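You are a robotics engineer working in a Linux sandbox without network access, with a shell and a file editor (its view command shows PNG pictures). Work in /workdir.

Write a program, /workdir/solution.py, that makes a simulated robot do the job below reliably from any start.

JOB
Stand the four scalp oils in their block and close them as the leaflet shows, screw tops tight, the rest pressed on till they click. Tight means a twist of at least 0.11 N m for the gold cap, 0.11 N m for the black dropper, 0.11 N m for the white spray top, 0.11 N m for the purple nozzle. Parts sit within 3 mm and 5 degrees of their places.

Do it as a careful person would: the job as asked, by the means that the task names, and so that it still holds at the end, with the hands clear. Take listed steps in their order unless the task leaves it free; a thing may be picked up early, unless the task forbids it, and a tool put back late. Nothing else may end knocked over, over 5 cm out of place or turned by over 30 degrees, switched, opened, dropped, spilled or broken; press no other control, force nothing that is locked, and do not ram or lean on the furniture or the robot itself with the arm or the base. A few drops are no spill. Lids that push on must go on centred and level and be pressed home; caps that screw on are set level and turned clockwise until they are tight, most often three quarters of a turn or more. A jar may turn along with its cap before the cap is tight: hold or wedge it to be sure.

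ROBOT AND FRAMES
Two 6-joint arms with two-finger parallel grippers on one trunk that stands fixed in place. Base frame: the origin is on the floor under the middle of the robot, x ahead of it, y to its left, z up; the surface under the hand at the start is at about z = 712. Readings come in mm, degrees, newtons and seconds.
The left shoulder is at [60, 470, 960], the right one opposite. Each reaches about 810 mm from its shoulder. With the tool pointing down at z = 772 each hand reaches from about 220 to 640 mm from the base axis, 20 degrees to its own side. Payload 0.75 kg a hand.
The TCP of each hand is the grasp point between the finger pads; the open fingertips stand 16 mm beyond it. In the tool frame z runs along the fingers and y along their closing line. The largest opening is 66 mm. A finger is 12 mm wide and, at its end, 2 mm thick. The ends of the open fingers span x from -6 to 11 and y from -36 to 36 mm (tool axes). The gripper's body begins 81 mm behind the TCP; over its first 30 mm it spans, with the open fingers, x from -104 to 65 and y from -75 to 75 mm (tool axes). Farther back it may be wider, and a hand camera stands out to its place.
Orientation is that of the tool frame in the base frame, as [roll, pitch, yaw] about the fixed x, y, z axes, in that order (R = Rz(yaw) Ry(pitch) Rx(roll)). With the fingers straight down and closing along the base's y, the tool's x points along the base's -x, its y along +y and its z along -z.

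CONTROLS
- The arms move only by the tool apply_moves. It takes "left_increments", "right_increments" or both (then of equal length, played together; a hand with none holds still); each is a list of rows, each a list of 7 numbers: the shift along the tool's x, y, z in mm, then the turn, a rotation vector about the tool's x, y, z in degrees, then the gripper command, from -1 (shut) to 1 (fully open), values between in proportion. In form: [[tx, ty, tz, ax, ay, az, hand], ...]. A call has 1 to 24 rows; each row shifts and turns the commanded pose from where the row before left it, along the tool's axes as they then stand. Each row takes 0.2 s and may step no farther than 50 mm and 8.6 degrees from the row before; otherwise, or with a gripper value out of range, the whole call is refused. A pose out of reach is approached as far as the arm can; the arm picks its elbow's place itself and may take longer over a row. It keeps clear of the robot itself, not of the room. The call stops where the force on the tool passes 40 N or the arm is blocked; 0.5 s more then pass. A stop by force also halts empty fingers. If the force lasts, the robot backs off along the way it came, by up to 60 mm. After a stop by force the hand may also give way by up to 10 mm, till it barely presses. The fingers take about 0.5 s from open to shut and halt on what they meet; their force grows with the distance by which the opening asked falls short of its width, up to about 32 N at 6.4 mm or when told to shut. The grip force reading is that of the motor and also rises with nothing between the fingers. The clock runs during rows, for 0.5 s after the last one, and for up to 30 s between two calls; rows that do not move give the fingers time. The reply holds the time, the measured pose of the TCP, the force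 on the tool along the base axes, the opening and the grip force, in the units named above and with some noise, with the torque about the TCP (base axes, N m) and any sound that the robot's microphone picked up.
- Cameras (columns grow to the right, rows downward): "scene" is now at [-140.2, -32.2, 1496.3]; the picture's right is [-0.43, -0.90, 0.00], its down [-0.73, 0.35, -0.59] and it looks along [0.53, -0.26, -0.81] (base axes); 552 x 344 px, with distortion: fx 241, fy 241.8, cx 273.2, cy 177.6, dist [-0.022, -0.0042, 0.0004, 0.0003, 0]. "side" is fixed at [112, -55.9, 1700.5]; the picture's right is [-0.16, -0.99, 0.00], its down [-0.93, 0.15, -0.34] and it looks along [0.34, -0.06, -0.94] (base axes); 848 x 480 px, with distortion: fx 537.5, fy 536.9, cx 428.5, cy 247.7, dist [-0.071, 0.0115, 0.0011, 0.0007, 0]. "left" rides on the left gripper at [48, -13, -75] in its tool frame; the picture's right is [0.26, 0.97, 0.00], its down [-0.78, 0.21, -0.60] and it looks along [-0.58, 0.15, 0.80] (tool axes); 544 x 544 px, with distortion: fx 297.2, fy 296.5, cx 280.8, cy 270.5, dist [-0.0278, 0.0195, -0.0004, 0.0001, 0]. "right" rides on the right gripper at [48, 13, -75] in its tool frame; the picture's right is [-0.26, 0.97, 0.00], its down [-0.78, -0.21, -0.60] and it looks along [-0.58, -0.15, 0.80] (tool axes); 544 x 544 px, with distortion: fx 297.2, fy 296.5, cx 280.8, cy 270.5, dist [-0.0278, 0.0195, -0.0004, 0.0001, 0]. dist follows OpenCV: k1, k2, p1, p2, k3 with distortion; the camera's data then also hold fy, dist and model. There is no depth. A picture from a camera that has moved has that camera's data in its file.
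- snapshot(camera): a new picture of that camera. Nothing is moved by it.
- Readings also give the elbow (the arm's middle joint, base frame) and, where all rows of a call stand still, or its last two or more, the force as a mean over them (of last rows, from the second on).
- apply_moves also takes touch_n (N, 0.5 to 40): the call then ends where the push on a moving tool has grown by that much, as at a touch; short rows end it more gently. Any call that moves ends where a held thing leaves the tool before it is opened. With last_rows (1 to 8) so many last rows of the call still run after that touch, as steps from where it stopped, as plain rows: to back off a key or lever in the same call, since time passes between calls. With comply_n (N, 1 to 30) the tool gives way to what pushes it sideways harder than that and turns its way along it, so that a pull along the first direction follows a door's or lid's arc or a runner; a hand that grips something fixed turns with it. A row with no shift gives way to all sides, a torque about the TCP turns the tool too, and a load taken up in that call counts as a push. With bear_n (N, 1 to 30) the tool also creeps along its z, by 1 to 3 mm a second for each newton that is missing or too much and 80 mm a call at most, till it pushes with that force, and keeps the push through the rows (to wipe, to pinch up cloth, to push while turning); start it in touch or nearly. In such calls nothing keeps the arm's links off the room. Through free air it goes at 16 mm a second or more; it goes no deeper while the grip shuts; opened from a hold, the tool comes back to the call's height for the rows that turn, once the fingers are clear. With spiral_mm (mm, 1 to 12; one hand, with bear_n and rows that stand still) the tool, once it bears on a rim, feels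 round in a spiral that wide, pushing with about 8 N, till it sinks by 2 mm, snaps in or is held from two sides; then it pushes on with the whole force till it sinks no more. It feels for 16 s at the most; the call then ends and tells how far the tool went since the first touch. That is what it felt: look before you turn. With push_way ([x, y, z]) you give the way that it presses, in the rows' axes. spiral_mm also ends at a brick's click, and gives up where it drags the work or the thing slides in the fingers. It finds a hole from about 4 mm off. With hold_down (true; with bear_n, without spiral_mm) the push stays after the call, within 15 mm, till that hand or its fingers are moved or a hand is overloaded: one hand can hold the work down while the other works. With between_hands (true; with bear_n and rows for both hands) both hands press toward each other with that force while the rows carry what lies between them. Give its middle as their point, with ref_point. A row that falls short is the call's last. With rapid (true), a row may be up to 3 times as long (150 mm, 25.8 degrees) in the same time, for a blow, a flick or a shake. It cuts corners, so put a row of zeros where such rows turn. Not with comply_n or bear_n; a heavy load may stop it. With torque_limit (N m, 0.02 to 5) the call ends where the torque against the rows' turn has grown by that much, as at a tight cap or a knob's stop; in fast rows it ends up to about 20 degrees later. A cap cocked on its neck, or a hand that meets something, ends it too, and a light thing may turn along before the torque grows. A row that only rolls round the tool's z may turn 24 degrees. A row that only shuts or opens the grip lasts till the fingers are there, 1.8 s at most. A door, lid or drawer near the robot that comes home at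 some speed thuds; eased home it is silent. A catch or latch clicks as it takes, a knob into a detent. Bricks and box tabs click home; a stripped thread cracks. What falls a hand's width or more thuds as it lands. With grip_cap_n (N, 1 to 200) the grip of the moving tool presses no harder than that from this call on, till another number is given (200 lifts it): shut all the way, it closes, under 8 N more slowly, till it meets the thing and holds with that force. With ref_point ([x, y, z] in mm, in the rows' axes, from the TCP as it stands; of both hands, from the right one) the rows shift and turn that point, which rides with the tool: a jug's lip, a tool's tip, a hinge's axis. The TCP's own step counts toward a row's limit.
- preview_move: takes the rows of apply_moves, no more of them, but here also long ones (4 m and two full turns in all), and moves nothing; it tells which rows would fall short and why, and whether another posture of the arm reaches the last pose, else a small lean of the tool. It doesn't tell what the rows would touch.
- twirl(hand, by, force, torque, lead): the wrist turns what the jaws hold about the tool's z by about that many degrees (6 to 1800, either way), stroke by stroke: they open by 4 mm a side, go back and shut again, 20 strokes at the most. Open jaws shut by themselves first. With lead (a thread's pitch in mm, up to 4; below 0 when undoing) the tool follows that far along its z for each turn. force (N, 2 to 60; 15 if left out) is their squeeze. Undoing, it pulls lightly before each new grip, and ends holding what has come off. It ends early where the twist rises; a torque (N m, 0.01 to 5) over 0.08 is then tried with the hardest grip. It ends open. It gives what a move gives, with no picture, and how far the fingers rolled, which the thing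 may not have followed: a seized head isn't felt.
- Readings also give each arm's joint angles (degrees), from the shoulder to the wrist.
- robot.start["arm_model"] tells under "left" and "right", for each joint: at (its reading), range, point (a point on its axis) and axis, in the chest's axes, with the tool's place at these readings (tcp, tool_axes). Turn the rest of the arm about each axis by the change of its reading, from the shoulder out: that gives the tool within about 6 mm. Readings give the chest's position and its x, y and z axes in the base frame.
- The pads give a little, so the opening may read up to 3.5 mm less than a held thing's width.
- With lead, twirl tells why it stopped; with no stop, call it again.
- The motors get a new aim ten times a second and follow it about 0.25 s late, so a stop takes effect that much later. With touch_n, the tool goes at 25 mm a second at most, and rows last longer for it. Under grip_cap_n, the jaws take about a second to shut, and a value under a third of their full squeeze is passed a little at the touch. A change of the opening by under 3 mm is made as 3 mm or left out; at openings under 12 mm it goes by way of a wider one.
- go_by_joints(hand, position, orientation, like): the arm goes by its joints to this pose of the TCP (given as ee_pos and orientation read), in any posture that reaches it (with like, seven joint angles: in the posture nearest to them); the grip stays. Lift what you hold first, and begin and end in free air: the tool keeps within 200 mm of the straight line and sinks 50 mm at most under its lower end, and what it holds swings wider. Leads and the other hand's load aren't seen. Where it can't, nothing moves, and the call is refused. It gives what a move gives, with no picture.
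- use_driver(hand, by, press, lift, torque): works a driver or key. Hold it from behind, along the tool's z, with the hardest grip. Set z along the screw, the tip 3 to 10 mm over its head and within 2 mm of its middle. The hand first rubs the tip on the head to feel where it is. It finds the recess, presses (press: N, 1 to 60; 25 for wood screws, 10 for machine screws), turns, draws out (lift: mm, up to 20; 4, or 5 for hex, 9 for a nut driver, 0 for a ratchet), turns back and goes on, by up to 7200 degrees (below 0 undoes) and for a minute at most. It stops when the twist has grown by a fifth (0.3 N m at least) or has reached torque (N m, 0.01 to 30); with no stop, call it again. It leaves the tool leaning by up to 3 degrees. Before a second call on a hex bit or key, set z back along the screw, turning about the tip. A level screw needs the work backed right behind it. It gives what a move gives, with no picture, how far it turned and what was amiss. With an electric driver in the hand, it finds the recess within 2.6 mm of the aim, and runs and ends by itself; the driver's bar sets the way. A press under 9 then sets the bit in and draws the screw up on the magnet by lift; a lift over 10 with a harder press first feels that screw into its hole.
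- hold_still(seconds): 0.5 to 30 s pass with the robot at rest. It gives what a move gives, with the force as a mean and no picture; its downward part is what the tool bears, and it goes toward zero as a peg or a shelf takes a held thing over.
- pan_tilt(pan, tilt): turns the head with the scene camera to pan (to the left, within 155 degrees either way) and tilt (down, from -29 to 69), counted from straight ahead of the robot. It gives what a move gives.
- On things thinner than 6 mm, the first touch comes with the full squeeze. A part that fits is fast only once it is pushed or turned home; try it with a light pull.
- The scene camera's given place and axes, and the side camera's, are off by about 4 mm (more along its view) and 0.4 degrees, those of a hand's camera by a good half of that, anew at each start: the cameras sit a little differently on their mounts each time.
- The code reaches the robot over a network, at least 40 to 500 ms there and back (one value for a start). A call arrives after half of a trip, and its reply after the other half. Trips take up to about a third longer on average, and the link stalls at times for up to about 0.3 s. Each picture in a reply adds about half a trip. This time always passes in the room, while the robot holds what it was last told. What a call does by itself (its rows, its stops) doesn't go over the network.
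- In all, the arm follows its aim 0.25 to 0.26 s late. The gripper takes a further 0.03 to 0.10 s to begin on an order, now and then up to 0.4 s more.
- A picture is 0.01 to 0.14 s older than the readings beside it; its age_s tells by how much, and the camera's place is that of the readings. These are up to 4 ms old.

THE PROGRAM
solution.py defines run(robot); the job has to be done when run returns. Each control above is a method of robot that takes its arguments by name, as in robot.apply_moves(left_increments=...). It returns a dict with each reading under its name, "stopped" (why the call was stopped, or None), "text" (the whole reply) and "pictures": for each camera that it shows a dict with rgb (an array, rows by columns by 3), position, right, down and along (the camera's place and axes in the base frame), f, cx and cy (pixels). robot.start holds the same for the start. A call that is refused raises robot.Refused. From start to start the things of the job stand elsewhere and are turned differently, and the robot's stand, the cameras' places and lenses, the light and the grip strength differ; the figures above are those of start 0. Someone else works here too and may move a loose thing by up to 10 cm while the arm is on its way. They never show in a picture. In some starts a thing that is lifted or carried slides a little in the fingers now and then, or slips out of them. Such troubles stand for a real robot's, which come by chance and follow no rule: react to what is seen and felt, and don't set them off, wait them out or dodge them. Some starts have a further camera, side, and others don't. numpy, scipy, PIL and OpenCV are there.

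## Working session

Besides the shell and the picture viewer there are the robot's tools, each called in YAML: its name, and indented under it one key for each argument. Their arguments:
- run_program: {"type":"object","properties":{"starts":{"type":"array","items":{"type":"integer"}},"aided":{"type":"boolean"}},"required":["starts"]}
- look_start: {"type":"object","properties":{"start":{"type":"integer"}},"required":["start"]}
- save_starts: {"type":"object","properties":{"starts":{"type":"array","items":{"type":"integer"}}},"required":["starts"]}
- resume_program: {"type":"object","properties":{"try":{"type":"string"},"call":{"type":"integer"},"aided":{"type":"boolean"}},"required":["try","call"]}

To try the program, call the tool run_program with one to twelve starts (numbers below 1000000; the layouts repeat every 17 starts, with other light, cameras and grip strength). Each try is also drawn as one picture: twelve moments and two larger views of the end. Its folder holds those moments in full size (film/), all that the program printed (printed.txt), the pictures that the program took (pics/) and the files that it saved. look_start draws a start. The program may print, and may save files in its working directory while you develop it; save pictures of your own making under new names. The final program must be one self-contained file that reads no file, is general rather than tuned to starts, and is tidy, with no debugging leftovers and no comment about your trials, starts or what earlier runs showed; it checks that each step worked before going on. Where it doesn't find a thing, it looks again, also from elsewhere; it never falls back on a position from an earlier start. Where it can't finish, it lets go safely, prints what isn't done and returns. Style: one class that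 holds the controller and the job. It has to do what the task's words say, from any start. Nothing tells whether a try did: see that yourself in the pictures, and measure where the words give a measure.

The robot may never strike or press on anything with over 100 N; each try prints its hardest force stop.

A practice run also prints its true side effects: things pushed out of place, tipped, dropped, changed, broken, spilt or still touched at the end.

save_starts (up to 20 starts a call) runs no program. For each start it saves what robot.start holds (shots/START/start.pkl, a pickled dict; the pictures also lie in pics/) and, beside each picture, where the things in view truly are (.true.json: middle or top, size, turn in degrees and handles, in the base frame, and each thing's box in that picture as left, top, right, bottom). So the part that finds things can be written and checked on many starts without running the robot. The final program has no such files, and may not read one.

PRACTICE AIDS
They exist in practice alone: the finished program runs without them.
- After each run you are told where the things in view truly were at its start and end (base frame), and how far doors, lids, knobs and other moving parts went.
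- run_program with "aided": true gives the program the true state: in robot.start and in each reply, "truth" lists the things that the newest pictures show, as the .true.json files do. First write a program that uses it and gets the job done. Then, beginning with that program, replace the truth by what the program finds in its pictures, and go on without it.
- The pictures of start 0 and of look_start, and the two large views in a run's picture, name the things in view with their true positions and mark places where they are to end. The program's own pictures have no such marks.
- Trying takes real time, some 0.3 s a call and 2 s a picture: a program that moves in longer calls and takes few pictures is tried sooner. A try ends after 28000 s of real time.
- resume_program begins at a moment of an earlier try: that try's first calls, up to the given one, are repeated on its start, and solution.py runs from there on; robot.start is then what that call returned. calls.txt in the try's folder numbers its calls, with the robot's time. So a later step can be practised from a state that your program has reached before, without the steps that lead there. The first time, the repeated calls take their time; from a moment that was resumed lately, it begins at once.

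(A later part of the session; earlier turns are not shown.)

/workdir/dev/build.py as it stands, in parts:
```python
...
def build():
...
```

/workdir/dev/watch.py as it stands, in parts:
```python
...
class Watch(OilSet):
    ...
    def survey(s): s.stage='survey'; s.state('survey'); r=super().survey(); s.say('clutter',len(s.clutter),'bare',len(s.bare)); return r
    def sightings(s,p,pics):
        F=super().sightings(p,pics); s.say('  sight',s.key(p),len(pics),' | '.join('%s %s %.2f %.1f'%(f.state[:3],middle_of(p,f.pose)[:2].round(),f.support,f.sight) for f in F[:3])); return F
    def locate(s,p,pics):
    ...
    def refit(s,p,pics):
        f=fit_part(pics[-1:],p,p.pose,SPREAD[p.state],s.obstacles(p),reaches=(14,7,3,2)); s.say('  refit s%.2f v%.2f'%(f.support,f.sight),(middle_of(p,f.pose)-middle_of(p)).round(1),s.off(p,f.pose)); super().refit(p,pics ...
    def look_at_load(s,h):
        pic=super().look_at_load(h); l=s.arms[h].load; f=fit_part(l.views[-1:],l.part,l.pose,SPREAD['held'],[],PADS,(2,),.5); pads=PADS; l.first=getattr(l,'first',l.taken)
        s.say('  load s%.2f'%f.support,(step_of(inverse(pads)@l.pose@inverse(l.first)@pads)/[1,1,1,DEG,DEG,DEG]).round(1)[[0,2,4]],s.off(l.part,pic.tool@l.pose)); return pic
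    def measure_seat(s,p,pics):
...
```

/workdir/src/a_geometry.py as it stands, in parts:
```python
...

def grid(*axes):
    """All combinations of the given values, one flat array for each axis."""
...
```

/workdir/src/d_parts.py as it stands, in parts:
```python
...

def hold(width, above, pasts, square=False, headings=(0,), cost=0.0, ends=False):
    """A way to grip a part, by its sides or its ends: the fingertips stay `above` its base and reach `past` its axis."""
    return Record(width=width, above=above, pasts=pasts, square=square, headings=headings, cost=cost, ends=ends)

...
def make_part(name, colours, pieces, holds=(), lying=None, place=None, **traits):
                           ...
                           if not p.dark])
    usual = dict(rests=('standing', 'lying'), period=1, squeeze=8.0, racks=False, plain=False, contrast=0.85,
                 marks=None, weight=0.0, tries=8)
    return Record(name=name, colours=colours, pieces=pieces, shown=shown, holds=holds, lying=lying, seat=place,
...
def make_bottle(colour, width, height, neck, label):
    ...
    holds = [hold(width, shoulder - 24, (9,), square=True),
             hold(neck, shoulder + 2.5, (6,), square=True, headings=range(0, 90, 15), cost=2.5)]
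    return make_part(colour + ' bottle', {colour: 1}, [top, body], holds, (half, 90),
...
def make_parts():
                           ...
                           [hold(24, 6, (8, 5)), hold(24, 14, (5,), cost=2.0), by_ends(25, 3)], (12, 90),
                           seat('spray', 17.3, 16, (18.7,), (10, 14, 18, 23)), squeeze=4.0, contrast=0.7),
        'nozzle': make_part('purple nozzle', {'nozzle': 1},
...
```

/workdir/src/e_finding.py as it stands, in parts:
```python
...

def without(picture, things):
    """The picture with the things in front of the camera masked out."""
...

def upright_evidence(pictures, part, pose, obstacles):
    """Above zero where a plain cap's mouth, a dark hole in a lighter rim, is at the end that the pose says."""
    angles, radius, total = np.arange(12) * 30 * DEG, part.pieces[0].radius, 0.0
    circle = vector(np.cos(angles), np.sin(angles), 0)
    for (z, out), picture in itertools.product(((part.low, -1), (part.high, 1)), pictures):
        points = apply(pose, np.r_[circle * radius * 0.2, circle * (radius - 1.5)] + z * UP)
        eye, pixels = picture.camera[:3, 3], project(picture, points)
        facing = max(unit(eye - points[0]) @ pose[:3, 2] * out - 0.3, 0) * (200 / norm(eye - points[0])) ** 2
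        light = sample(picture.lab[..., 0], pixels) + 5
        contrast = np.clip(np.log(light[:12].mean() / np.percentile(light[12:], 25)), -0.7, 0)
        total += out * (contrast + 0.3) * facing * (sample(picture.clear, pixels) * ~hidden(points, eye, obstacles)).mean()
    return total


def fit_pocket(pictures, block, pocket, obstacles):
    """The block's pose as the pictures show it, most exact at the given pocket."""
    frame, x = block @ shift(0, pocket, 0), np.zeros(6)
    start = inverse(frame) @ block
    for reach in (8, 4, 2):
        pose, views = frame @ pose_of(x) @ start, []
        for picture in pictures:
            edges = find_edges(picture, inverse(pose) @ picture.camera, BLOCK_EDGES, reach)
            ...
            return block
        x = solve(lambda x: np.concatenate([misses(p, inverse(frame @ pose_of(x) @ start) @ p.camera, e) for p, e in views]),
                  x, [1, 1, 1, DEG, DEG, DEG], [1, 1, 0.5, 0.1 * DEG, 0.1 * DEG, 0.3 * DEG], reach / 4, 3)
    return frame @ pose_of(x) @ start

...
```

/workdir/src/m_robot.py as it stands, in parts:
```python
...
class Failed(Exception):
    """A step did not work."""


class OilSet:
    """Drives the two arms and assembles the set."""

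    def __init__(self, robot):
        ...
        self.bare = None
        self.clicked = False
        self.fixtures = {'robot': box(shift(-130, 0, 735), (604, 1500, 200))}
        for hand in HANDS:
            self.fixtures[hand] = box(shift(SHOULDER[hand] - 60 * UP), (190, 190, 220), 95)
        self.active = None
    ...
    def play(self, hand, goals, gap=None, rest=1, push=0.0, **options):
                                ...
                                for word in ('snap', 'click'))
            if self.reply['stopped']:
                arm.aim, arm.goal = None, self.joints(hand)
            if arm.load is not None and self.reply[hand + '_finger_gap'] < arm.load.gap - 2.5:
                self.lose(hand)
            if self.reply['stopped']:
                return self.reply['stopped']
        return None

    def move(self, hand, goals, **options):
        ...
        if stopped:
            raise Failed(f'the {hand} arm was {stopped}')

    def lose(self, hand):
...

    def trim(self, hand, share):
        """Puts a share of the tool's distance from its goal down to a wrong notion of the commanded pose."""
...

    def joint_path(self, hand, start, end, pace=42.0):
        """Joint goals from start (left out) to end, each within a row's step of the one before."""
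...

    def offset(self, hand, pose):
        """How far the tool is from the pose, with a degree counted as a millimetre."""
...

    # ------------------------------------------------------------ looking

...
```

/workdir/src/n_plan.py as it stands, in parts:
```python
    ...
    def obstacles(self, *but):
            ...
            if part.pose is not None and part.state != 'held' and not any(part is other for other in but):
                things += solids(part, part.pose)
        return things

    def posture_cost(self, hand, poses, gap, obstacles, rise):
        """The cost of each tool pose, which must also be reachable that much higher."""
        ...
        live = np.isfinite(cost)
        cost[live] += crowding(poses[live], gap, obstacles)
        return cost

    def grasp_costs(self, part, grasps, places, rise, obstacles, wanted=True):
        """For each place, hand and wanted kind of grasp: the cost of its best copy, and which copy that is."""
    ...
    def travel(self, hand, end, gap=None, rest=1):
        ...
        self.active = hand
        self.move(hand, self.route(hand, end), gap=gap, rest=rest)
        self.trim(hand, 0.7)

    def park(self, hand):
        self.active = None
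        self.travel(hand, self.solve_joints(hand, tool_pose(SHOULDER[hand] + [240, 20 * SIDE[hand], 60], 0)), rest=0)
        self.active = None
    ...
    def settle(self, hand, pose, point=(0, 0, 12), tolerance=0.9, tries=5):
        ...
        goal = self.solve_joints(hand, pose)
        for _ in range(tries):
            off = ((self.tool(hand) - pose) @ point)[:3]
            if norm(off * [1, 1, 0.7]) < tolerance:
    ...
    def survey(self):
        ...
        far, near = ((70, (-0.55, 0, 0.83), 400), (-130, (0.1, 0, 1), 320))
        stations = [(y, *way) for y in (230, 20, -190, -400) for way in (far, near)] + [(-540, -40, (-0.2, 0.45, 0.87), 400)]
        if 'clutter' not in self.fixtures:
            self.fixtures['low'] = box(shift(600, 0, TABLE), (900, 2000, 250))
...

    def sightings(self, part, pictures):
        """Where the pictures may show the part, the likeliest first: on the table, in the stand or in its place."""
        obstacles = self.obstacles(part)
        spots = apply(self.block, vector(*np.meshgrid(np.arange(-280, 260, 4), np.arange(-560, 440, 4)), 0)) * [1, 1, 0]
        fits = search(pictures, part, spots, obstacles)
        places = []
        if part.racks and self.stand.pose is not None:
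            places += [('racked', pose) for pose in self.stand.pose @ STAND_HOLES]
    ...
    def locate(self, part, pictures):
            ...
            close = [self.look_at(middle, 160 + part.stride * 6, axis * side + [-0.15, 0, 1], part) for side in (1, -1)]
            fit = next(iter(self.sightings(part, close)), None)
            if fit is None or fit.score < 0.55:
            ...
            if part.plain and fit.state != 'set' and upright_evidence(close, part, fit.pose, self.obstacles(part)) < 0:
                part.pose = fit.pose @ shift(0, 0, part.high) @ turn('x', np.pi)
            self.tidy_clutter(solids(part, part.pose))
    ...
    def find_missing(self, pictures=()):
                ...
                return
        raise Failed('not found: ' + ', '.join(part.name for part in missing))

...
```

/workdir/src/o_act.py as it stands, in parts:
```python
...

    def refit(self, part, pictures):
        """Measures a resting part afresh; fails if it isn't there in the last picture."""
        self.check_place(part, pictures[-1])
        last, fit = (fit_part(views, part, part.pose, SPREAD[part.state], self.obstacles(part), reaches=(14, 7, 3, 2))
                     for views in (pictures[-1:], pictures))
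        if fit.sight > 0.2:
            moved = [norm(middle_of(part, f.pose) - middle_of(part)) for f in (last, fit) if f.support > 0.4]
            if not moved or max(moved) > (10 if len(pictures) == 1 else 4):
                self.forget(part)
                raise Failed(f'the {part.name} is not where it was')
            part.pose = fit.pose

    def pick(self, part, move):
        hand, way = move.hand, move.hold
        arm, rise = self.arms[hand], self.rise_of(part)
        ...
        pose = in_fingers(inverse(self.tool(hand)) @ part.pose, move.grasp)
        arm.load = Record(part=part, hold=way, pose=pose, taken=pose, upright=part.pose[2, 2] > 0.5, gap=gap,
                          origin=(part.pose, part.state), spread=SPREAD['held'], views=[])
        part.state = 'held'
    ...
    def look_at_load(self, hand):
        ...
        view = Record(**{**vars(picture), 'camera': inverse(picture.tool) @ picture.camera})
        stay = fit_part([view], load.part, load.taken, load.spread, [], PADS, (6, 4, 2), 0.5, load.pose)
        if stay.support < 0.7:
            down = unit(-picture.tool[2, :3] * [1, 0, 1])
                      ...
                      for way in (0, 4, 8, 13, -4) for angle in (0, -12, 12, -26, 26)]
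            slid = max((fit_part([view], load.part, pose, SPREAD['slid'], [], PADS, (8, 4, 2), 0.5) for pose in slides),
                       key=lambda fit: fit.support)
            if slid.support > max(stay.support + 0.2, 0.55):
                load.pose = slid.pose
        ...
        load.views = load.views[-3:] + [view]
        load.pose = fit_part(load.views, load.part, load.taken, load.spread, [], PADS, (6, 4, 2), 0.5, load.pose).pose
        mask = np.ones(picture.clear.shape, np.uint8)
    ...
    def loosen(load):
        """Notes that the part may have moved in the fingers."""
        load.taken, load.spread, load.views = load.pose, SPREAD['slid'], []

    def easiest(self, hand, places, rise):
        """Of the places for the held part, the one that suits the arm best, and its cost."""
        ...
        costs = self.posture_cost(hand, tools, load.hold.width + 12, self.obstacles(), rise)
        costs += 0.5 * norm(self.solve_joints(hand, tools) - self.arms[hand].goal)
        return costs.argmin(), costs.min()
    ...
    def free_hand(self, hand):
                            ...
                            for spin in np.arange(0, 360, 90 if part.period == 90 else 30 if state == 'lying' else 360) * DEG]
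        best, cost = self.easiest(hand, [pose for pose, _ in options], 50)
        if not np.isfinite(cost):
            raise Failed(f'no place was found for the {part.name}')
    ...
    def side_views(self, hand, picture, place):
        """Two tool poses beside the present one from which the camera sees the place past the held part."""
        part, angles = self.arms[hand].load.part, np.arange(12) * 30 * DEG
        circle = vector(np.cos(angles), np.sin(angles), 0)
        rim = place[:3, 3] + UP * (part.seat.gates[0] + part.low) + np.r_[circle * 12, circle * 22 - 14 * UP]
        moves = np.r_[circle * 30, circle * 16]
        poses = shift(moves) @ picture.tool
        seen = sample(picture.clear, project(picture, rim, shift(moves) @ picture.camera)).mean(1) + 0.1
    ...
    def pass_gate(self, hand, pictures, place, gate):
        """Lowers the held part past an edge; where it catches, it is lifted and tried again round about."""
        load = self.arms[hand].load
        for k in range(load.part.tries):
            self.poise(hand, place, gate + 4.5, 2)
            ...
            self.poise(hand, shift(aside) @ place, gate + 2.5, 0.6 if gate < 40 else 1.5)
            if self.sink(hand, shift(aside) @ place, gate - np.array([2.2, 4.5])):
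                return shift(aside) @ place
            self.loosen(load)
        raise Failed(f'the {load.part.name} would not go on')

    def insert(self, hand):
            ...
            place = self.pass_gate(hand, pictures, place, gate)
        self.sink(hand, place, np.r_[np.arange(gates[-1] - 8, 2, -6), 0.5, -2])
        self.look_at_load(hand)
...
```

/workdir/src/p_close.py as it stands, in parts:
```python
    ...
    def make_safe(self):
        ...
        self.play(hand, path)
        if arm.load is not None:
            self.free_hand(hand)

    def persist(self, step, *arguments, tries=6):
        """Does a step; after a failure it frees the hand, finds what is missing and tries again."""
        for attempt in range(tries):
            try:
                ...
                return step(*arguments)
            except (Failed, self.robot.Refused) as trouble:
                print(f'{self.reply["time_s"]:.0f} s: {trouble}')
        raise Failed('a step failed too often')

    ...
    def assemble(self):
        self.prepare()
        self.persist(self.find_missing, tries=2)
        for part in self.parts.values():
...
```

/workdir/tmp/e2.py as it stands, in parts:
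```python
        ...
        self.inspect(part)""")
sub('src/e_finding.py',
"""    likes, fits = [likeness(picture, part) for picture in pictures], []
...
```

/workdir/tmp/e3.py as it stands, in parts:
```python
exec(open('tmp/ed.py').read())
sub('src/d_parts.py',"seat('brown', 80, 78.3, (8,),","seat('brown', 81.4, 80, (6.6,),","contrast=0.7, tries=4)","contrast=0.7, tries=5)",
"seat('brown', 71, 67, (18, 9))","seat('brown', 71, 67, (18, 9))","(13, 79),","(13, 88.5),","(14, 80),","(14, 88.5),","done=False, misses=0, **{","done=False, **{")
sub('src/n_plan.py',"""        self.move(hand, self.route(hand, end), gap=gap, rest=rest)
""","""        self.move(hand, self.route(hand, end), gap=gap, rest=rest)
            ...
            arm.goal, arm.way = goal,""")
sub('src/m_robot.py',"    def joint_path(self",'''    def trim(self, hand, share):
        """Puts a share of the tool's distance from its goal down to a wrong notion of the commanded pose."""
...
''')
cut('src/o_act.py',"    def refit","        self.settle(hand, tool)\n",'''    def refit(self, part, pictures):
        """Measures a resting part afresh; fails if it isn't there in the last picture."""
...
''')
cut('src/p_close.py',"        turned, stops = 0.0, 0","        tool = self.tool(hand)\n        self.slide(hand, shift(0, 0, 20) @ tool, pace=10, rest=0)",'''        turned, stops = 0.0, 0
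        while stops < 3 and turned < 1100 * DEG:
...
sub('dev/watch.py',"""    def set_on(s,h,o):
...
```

```bash
cd /workdir; tail -1 runs/027_start41/printed.txt; cat > tmp/e40.py <<'E'
exec(open('tmp/ed.py').read())
sub('src/d_parts.py',
"""squeeze=8.0, racks=False, plain=False, contrast=0.85,
                 marks=None, weight=0.0, tries=8)""","""squeeze=8.0, racks=False, plain=False, clear=False,
                 contrast=0.85, marks=None, weight=0.0, tries=8)""",
"(10, 14, 18, 23)), squeeze=4.0, contrast=0.7),","(10, 14, 18, 23)), squeeze=4.0, contrast=0.7,\n                           plain=True, clear=True),",
"""def hold(width, above, pasts, square=False, headings=(0,), cost=0.0, ends=False):""","""def hold(width, above, pasts, square=False, headings=(0,), cost=0.0, ends=False, spins=False):""",
"""its axis.\"\"\"
    return Record(width=width, above=above, pasts=pasts, square=square, headings=headings, cost=cost, ends=ends)""",
"""its axis.\"\"\"
    return Record(width=width, above=above, pasts=pasts, square=square, headings=headings, cost=cost, ends=ends, spins=spins)""",
"headings=range(0, 90, 15), cost=2.5)]","headings=range(0, 90, 15), cost=2.5, spins=True)]")
cut('src/e_finding.py','def upright_evidence','def fit_pocket','''def upright_evidence(pictures, part, pose, obstacles):
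    """Above zero where a plain cap's mouth is at the end that the pose says.

    The mouth is a dark hole in a lighter rim; that of a clear cap lets more of the table's tint through."""
    radius, total = part.pieces[0].radius, 0.0
    for (z, out), picture in itertools.product(((part.low, -1), (part.high, 1)), pictures):
        points = apply(pose, np.r_[CIRCLE * radius * (0.6 if part.clear else 0.2), CIRCLE * (radius - 1.5)] + z * UP)
        eye, pixels = picture.camera[:3, 3], project(picture, points)
        facing = max(unit(eye - points[0]) @ pose[:3, 2] * out - 0.3, 0) * (200 / norm(eye - points[0])) ** 2
        if part.clear:
            red, green, _ = np.log(sample(cv2.GaussianBlur(np.float32(picture.rgb), (0, 0), 1.2), pixels[:12]) + 10).T
            hollow = 8.5 * (np.percentile(green - red, 65) - np.min(green - red))
        else:
            light = sample(picture.lab[..., 0], pixels) + 5
            hollow = np.log(np.percentile(light[12:], 25) / light[:12].mean())
        seen = (sample(picture.clear, pixels) * ~hidden(points, eye, obstacles)).mean()
        total += out * (0.3 - np.clip(hollow, 0, 0.7)) * facing * seen
    return total


''')
sub('src/a_geometry.py','''def grid(*axes):''','''CIRCLE = vector(np.cos(np.arange(12) * 30 * DEG), np.sin(np.arange(12) * 30 * DEG), 0)


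def grid(*axes):''')
sub('src/m_robot.py',
'''    """A step did not work."""
''','''    """A step did not work."""


class GivenUp(Exception):
    """The job cannot be finished."""
''',
"        self.clicked = False\n","        self.clicked = False\n        self.surveys = 0\n        self.mishaps = []\n",
"""            if self.reply['stopped']:
                arm.aim, arm.goal = None, self.joints(hand)
            if arm.load is not None and self.reply[hand + '_finger_gap'] < arm.load.gap - 2.5:
                self.lose(hand)
            if self.reply['stopped']:
                return self.reply['stopped']
""","""            stopped = self.reply['stopped']
            if stopped:
                arm.aim, arm.goal = None, self.joints(hand)
            if arm.load and (self.reply[hand + '_finger_gap'] < arm.load.least_gap or 'left the tool' in (stopped or '')):
                self.lose(hand)
            if stopped:
                return stopped
""",
"""            raise Failed(f'the {hand} arm was {stopped}')
""","""            raise self.mishap(hand, f'the {hand} arm was {stopped}')

    def mishap(self, hand, text):
        \"\"\"A failure that later plans avoid by putting the tool elsewhere.\"\"\"
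        self.mishaps.append(self.tool(hand))
        self.arms[hand].aim = None
        return Failed(text)
""")
cut('src/m_robot.py','    def trim(','    def joint_path','''    def shortfall(self, hand):
        """The step from the tool's goal to where it is."""
        return step_of(inverse(tool_at(hand, self.arms[hand].goal)) @ tool_at(hand, self.joints(hand)))

    def trim(self, hand, share):
        """Puts a share of the tool's distance from its goal down to a wrong notion of the commanded pose."""
        arm, step = self.arms[hand], self.shortfall(hand)
        if norm(step[:3]) > 12:
            raise self.mishap(hand, f'something holds up the {hand} arm')
        arm.aim = arm.aim @ pose_of(step * share)

''')
cut('src/m_robot.py','    def offset(','    # ------------------------------------------------------------ looking','')
sub('src/n_plan.py',
"""                things += solids(part, part.pose)
""","""                things += solids(part, part.pose)
                if part is self.stand:
                    things.append(box(part.pose @ shift(0, 0, 40), (160, 40, 70)))
""",
"""        cost[live] += crowding(poses[live], gap, obstacles)
""","""        cost[live] += crowding(poses[live], gap, obstacles)
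        for pose in self.mishaps:
            cost += 4 * np.exp(-ramp(norm((poses - pose)[:, :3, 3]), 60) - ramp(norm((poses - pose)[:, :3, 2]), 0.3))
""",
"""        self.move(hand, self.route(hand, end), gap=gap, rest=rest)
        self.trim(hand, 0.7)
""","""        self.move(hand, self.route(hand, end), gap=gap, rest=rest)
        if norm(self.shortfall(hand)[:3]) > 10:
            self.take_aim(hand)
            self.move(hand, [end], rest=rest)
        self.trim(hand, 0.7)
""",
"""        stations = [(y, *way) for y in (230, 20, -190, -400) for way in (far, near)] + [(-540, -40, (-0.2, 0.45, 0.87), 400)]
""","""        aside, self.surveys = (0, 70, -70)[self.surveys % 3], self.surveys + 1
        stations = [(y + aside, *way) for y in (230, 20, -190, -400) for way in (far, near)]
        stations.append((-540, -40 + aside, (-0.2, 0.45, 0.87), 400))
""",
"""    def sightings(self, part, pictures):
        \"\"\"Where the pictures may show the part, the likeliest first: on the table, in the stand or in its place.\"\"\"
        obstacles = self.obstacles(part)
        spots = apply(self.block, vector(*np.meshgrid(np.arange(-280, 260, 4), np.arange(-560, 440, 4)), 0)) * [1, 1, 0]
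        fits = search(pictures, part, spots, obstacles)
        places = []
""","""    def sightings(self, part, pictures, *guesses):
        \"\"\"Where the pictures may show the part, the likeliest first: on the table, in the stand or in its place.\"\"\"
        obstacles, (x, y) = self.obstacles(part), self.block[:2, 3]
        spots = vector(*np.meshgrid(np.arange(170, x + 260, 4), np.arange(y - 560, y + 440, 4)), 0)
        fits = search(pictures, part, spots, obstacles)
        places = [(guess.state, guess.pose) for guess in guesses]
""",
"self.sightings(part, close)), None)","self.sightings(part, close, guess)), None)",
"        raise Failed('not found: '","        raise GivenUp('not found: '")
sub('src/n_plan.py',"""            fit = next(iter(self.sightings(part, close, guess)), None)
            if fit is None or fit.score < 0.55:""","""            fit = self.sightings(part, close, guess)[0]
            if fit.score < 0.55:""",
"part.pose = fit.pose @ shift(0, 0, part.high) @ turn('x', np.pi)","part.pose = fit.pose @ shift(0, 0, part.high) @ turn('x', np.pi)")
cut('src/o_act.py','    def refit(','    def pick(','''    def refit(self, part, pictures):
        """Measures a resting part afresh; fails if it isn't there in the last picture."""
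        known = (part, part.pose, SPREAD[part.state], self.obstacles(part))
        last = fit_part(pictures[-1:], *known, reaches=(7, 3, 2), doubt=0.5)
        if last.support < 0.8:
            last = max(last, fit_part(pictures[-1:], *known, reaches=(14, 7, 3, 2)), key=lambda fit: fit.support)
        if last.sight > 0.4:
            moved = norm(middle_of(part, last.pose) - middle_of(part))
            if last.support < 0.45 or moved > (10 if len(pictures) == 1 else 5):
                self.forget(part)
                raise Failed(f'the {part.name} is not where it was')
            part.pose = fit_part(pictures, *known, reaches=(5, 3, 2), doubt=0.5, start=last.pose).pose

''')
sub('src/o_act.py',
"""upright=part.pose[2, 2] > 0.5, gap=gap,
                          origin=(part.pose, part.state), spread=SPREAD['held'], views=[])""",
"""upright=part.pose[2, 2] > 0.5, views=[],
                          origin=(part.pose, part.state), spread='held', least_gap=gap - min(2.5, 0.6 * (gap - arm.gap)))""",
"""        stay = fit_part([view], load.part, load.taken, load.spread, [], PADS, (6, 4, 2), 0.5, load.pose)
""","""        stay = fit_held([view], load, load.taken, load.spread, load.pose)
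""",
"""            slid = max((fit_part([view], load.part, pose, SPREAD['slid'], [], PADS, (8, 4, 2), 0.5) for pose in slides),
                       key=lambda fit: fit.support)
""","""            slid = max((fit_held([view], load, pose, 'slid', pose) for pose in slides), key=lambda fit: fit.support)
""",
"fit_part(load.views, load.part, load.taken, load.spread, [], PADS, (6, 4, 2), 0.5, load.pose).pose","fit_held(load.views, load, load.taken, load.spread, load.pose).pose",
"load.pose, SPREAD['slid'], []","load.pose, 'slid', []",
"""    def easiest(self, hand, places, rise):""","""    def easiest(self, hand, places, rise, extra=0.0):""",
"        costs += 0.5 * norm(","        costs += extra + 0.5 * norm(",
"""        best, cost = self.easiest(hand, [pose for pose, _ in options], 50)
""","""        lying = np.array([state == 'lying' for _, state in options])
        best, cost = self.easiest(hand, [pose for pose, _ in options], 50, 4.0 * lying * part.plain)
""",
"""        part, angles = self.arms[hand].load.part, np.arange(12) * 30 * DEG
        circle = vector(np.cos(angles), np.sin(angles), 0)
        rim = place[:3, 3] + UP * (part.seat.gates[0] + part.low) + np.r_[circle * 12, circle * 22 - 14 * UP]
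        moves = np.r_[circle * 30, circle * 16]
""","""        part, moves = self.arms[hand].load.part, np.r_[CIRCLE * 30, CIRCLE * 16]
        rim = place[:3, 3] + UP * (part.seat.gates[0] + part.low) + np.r_[CIRCLE * 12, CIRCLE * 22 - 14 * UP]
""",
"""        \"\"\"Lowers the held part past an edge; where it catches, it is lifted and tried again round about.\"\"\"
        load = self.arms[hand].load
""","""        \"\"\"Lowers the held part past an edge, after the last one to its rest; where it catches, it tries round about.\"\"\"
        load = self.arms[hand].load
        heights = gate - np.array([2.2, 4.5])
        if gate == load.part.seat.gates[-1]:
            heights = np.r_[heights, np.arange(gate - 8, 2, -6)]
""",
"if self.sink(hand, shift(aside) @ place, gate - np.array([2.2, 4.5])):","if self.sink(hand, shift(aside) @ place, heights):",
"        raise Failed(f'the {load.part.name} would not go on')","        raise self.mishap(hand, f'the {load.part.name} would not go on')",
"self.sink(hand, place, np.r_[np.arange(gates[-1] - 8, 2, -6), 0.5, -2])","self.sink(hand, place, (0.5, -2))")
sub('src/e_finding.py','''def without(''','''def fit_held(views, load, pose, spread, start):
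    """Fits a held part, in the tool frame; a bottle held by its neck may have turned about its axis."""
    spread, frame = np.array(SPREAD[spread]), PADS
    if load.hold.spins:
        spread[5], frame = 4 * DEG, shift(pose[:3, :3] @ (inverse(pose) @ PADS)[:3, 3].clip([0, 0, 0], [0, 0, 200]) + pose[:3, 3])
        frame = frame @ turn('y', np.arctan2(pose[0, 2], pose[2, 2]))
    return fit_part(views, load.part, pose, spread, [], frame, (7, 4, 2), 0.5, start)


def without(''')
sub('src/e_finding.py',"""        spread[5], frame = 4 * DEG, shift(pose[:3, :3] @ (inverse(pose) @ PADS)[:3, 3].clip([0, 0, 0], [0, 0, 200]) + pose[:3, 3])
        frame = frame @ turn('y', np.arctan2(pose[0, 2], pose[2, 2]))
""","""        neck = apply(pose, UP[None] * (load.part.high - 6))[0]
        spread[5], frame = 4 * DEG, shift(neck) @ turn('y', np.arctan2(pose[0, 2], pose[2, 2]))
""")
sub('src/p_close.py',"""        if arm.load is not None:
            self.free_hand(hand)
""","""        if arm.load is not None:
            part = arm.load.part
            self.free_hand(hand)
            if part.plain:
                self.forget(part)
""","        raise Failed('a step failed too often')","        raise GivenUp('a step failed too often')",
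"""        except (Failed, self.robot.Refused) as trouble:
            print('Stopped:', trouble)""","""        except (Failed, GivenUp, self.robot.Refused) as trouble:
            print('Stopped:', trouble)""",
"self.persist(self.find_missing, tries=2)","self.persist(self.find_missing)",
"def persist(self, step, *arguments, tries=6):","def persist(self, step, *arguments):","in range(tries):\n            try:","in range(8):\n            try:")
sub('dev/watch.py',"def sightings(s,p,pics):\n        F=super().sightings(p,pics)","def sightings(s,p,pics,*g):\n        F=super().sightings(p,pics,*g)",
"f=fit_part(pics[-1:],p,p.pose,SPREAD[p.state],s.obstacles(p),reaches=(14,7,3,2))","f=fit_part(pics[-1:],p,p.pose,SPREAD[p.state],s.obstacles(p),reaches=(7,3,2),doubt=.5)",
".round(1)[[0,2,4]]",".round(1)[[0,2,4]],'spin %.1f'%(step_of(inverse(l.first)@l.pose)[5]/DEG) if l.hold.spins else ''")
E
python3 tmp/e40.py && python3 dev/build.py && grep -n "self.offset" src/*.py; dev/lg.sh 027_start34 312 360 "off \|loosen" | head -30
```

```text
calls 827 pics 211 sim 1310.3 real 789 cpu 123
312/613   seat brown [-0.1 -0.7 -0.8]
312/613 seated brown 0.4 err [-0.7  0.7 -0.4] tilt 0/0 
312/613 == state blue
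312/613 plan blue left lean 50 w 18 set [547.  32. 720.] cost 9.9 0.4s
315/621   refit s1.02 v0.56 [ 0.3 -1.   0.1] err [ 0.7 -0.4 -0.3] tilt 0/0 
317/623   refit s1.07 v0.67 [-0.1  0.   0.1] err [ 0.6 -0.3 -0.2] tilt 0/0 
319/625   refit s1.05 v0.88 [-0.2 -0.1 -0. ] err [ 0.4 -0.4 -0.3] tilt 0/0 
323/631 picked gap 17.4 19.9
325/634   load s0.66 [ 0.2 -0.4  0.2] err [ 0.4 -1.3 -0.9] tilt 0/1 
327/636   load s0.68 [ 0.3 -0.7  0.4] err [-0.1 -0.1 -0.6] tilt 0/1 
329/639   load s0.75 [ 0.3 -0.7  0.2] err [ 0.4 -0.7 -0.7] tilt 0/1 
330/639   load s0.76 [ 0.4 -0.7 -0. ] err [ 0.5 -0.9 -0.7] tilt 1/1 
330/639   seat blue [ 0.1 -2.6  0.2]
337/646   load s0.76 [ 0.4 -0.8 -0.1] err [ 0.  -0.5 -0.2] tilt 0/0 
337/646   seat blue [ 0.3 -3.  -0.1]
344/653     sink False 23.8:[ 1.5  0.1 25.8]
347/655   load s0.75 [ 0.4 -1.2 -0.4] err [ 0.2 -0.6 -0.6] tilt 0/0 
347/655   seat blue [ 0.3 -2.9 -0.3]
354/662     sink False 23.8:[ 3.5 -2.3 30.6]
358/665   load s0.72 [ 0.5 -1.3 -0.4] err [-0.6 -0.  -0.1] tilt 0/0 
358/665   seat blue [ 0.2 -2.7 -0.3]
```

```bash
cd /workdir; cat > tmp/t35.py <<'E'
import sys; sys.path.insert(0,'/workdir/dev')
from shots import *
S=shots('027_start34'); ims=[]; P=[]; views=[]
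for n in (325,327,329,330,337,347):
    d=S[n]; p=pic(d); s=world(d); part=s.parts['blue']; load=Record(part=part,hold=part.holds[1])
    if n==325: taken=pose=d['load'][2]
    views=views[-3:]+[Record(**{**vars(p),'camera':inverse(p.tool)@p.camera})]
    f=fit_held(views,load,taken,'held',pose); pose=f.pose; T=p.tool@pose
    print(n,'%.2f'%f.support,'yaw %.1f'%(wrap(np.arctan2(T[1,0],T[0,0]),90*DEG)/DEG),'true',d['seen'][KEY['blue']]['yaw'])
    im=over(p,part,T)
    mask=np.ones(p.clear.shape,np.uint8)
    for solid in part.pieces: fill_hull(mask,project(p,apply(T,solid.points)),0)
    p.clear=p.clear*cv2.erode(mask,np.ones((11,11))); P.append(p)
    B=fit_pocket(P,s.block,34,s.obstacles(part)[1:]); print('   pocket',((B-s.block)@[0,34,0,1])[:3].round(1))
    e=find_edges(p,inverse(s.block)@p.camera,BLOCK_EDGES,8)
    for a in project(p,apply(s.block,BLOCK_EDGES.points)): cv2.circle(im,tuple(int(v) for v in np.clip(a*2+.5,-99,9999)*4),5,(255,0,255),-1,cv2.LINE_AA,2)
    for a in e.pixels: cv2.circle(im,tuple(int(v) for v in np.clip(a*2+.5,-99,9999)*4),7,(0,255,0),-1,cv2.LINE_AA,2)
    ims.append(im[:700,150:950])
viz.sheet(ims,'/workdir/tmp/a.png',3,list('abcdef'),size=540)
E
python3 tmp/t35.py
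```

```text
325 1.14 yaw 6.6 true -83.0
   pocket [-0.  -1.8 -0.1]
327 1.00 yaw 8.7 true -83.0
   pocket [-0.  -1.3 -0.1]
329 0.96 yaw 9.8 true -83.0
   pocket [ 0.  -2.3 -0. ]
330 0.95 yaw 10.7 true -83.0
   pocket [ 0.1 -2.6  0.1]
337 0.99 yaw 9.5 true -84.0
   pocket [ 0.3 -3.  -0.2]
347 1.00 yaw 9.3 true -84.0
   pocket [ 0.3 -2.9 -0.2]
```

View /workdir/tmp/a.png

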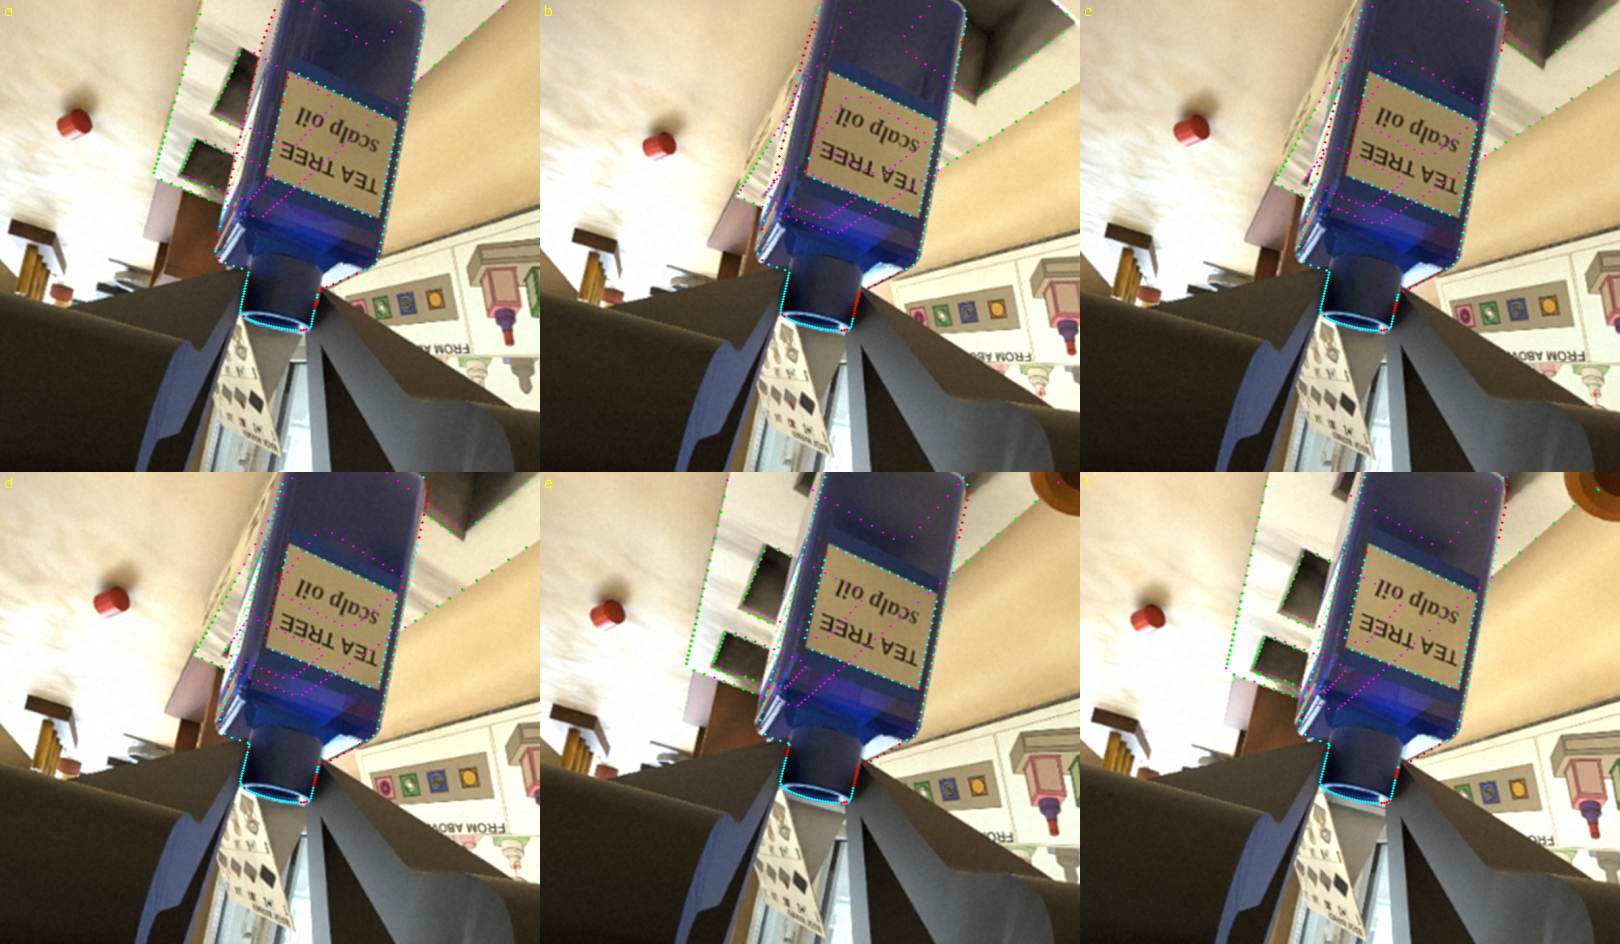

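```bash
cd /workdir; cat > tmp/e41.py <<'E'
exec(open('tmp/ed.py').read())
sub('src/e_finding.py',"""        x = solve(lambda x: np.concatenate([misses(p, inverse(frame @ pose_of(x) @ start) @ p.camera, e) for p, e in views]),
                  x, [1, 1, 1, DEG, DEG, DEG], [1, 1, 0.5, 0.1 * DEG, 0.1 * DEG, 0.3 * DEG], reach / 4, 3)
""","""        trust = 0.1 / (1 + ramp(np.abs(np.concatenate([e.points[:, 1] for _, e in views]) - pocket), 40) ** 2)
        x = solve(lambda x: np.concatenate([misses(p, inverse(frame @ pose_of(x) @ start) @ p.camera, e) for p, e in views]),
                  x, [1, 1, 1, DEG, DEG, DEG], [1, 1, 0.5, 0.1 * DEG, 0.1 * DEG, 0.3 * DEG], reach / 4, 3, trust)
""")
E
python3 tmp/e41.py && python3 dev/build.py && python3 tmp/t35.py | grep pocket; cp tmp/aided.py solution.py
```

```text
   pocket [-0.1 -0.  -0.1]
   pocket [-0.1 -0.1 -0. ]
   pocket [-0. -0.  0.]
   pocket [0.1 0.1 0.1]
   pocket [0.1 0.  0. ]
   pocket [ 0.1 -0.   0. ]
```

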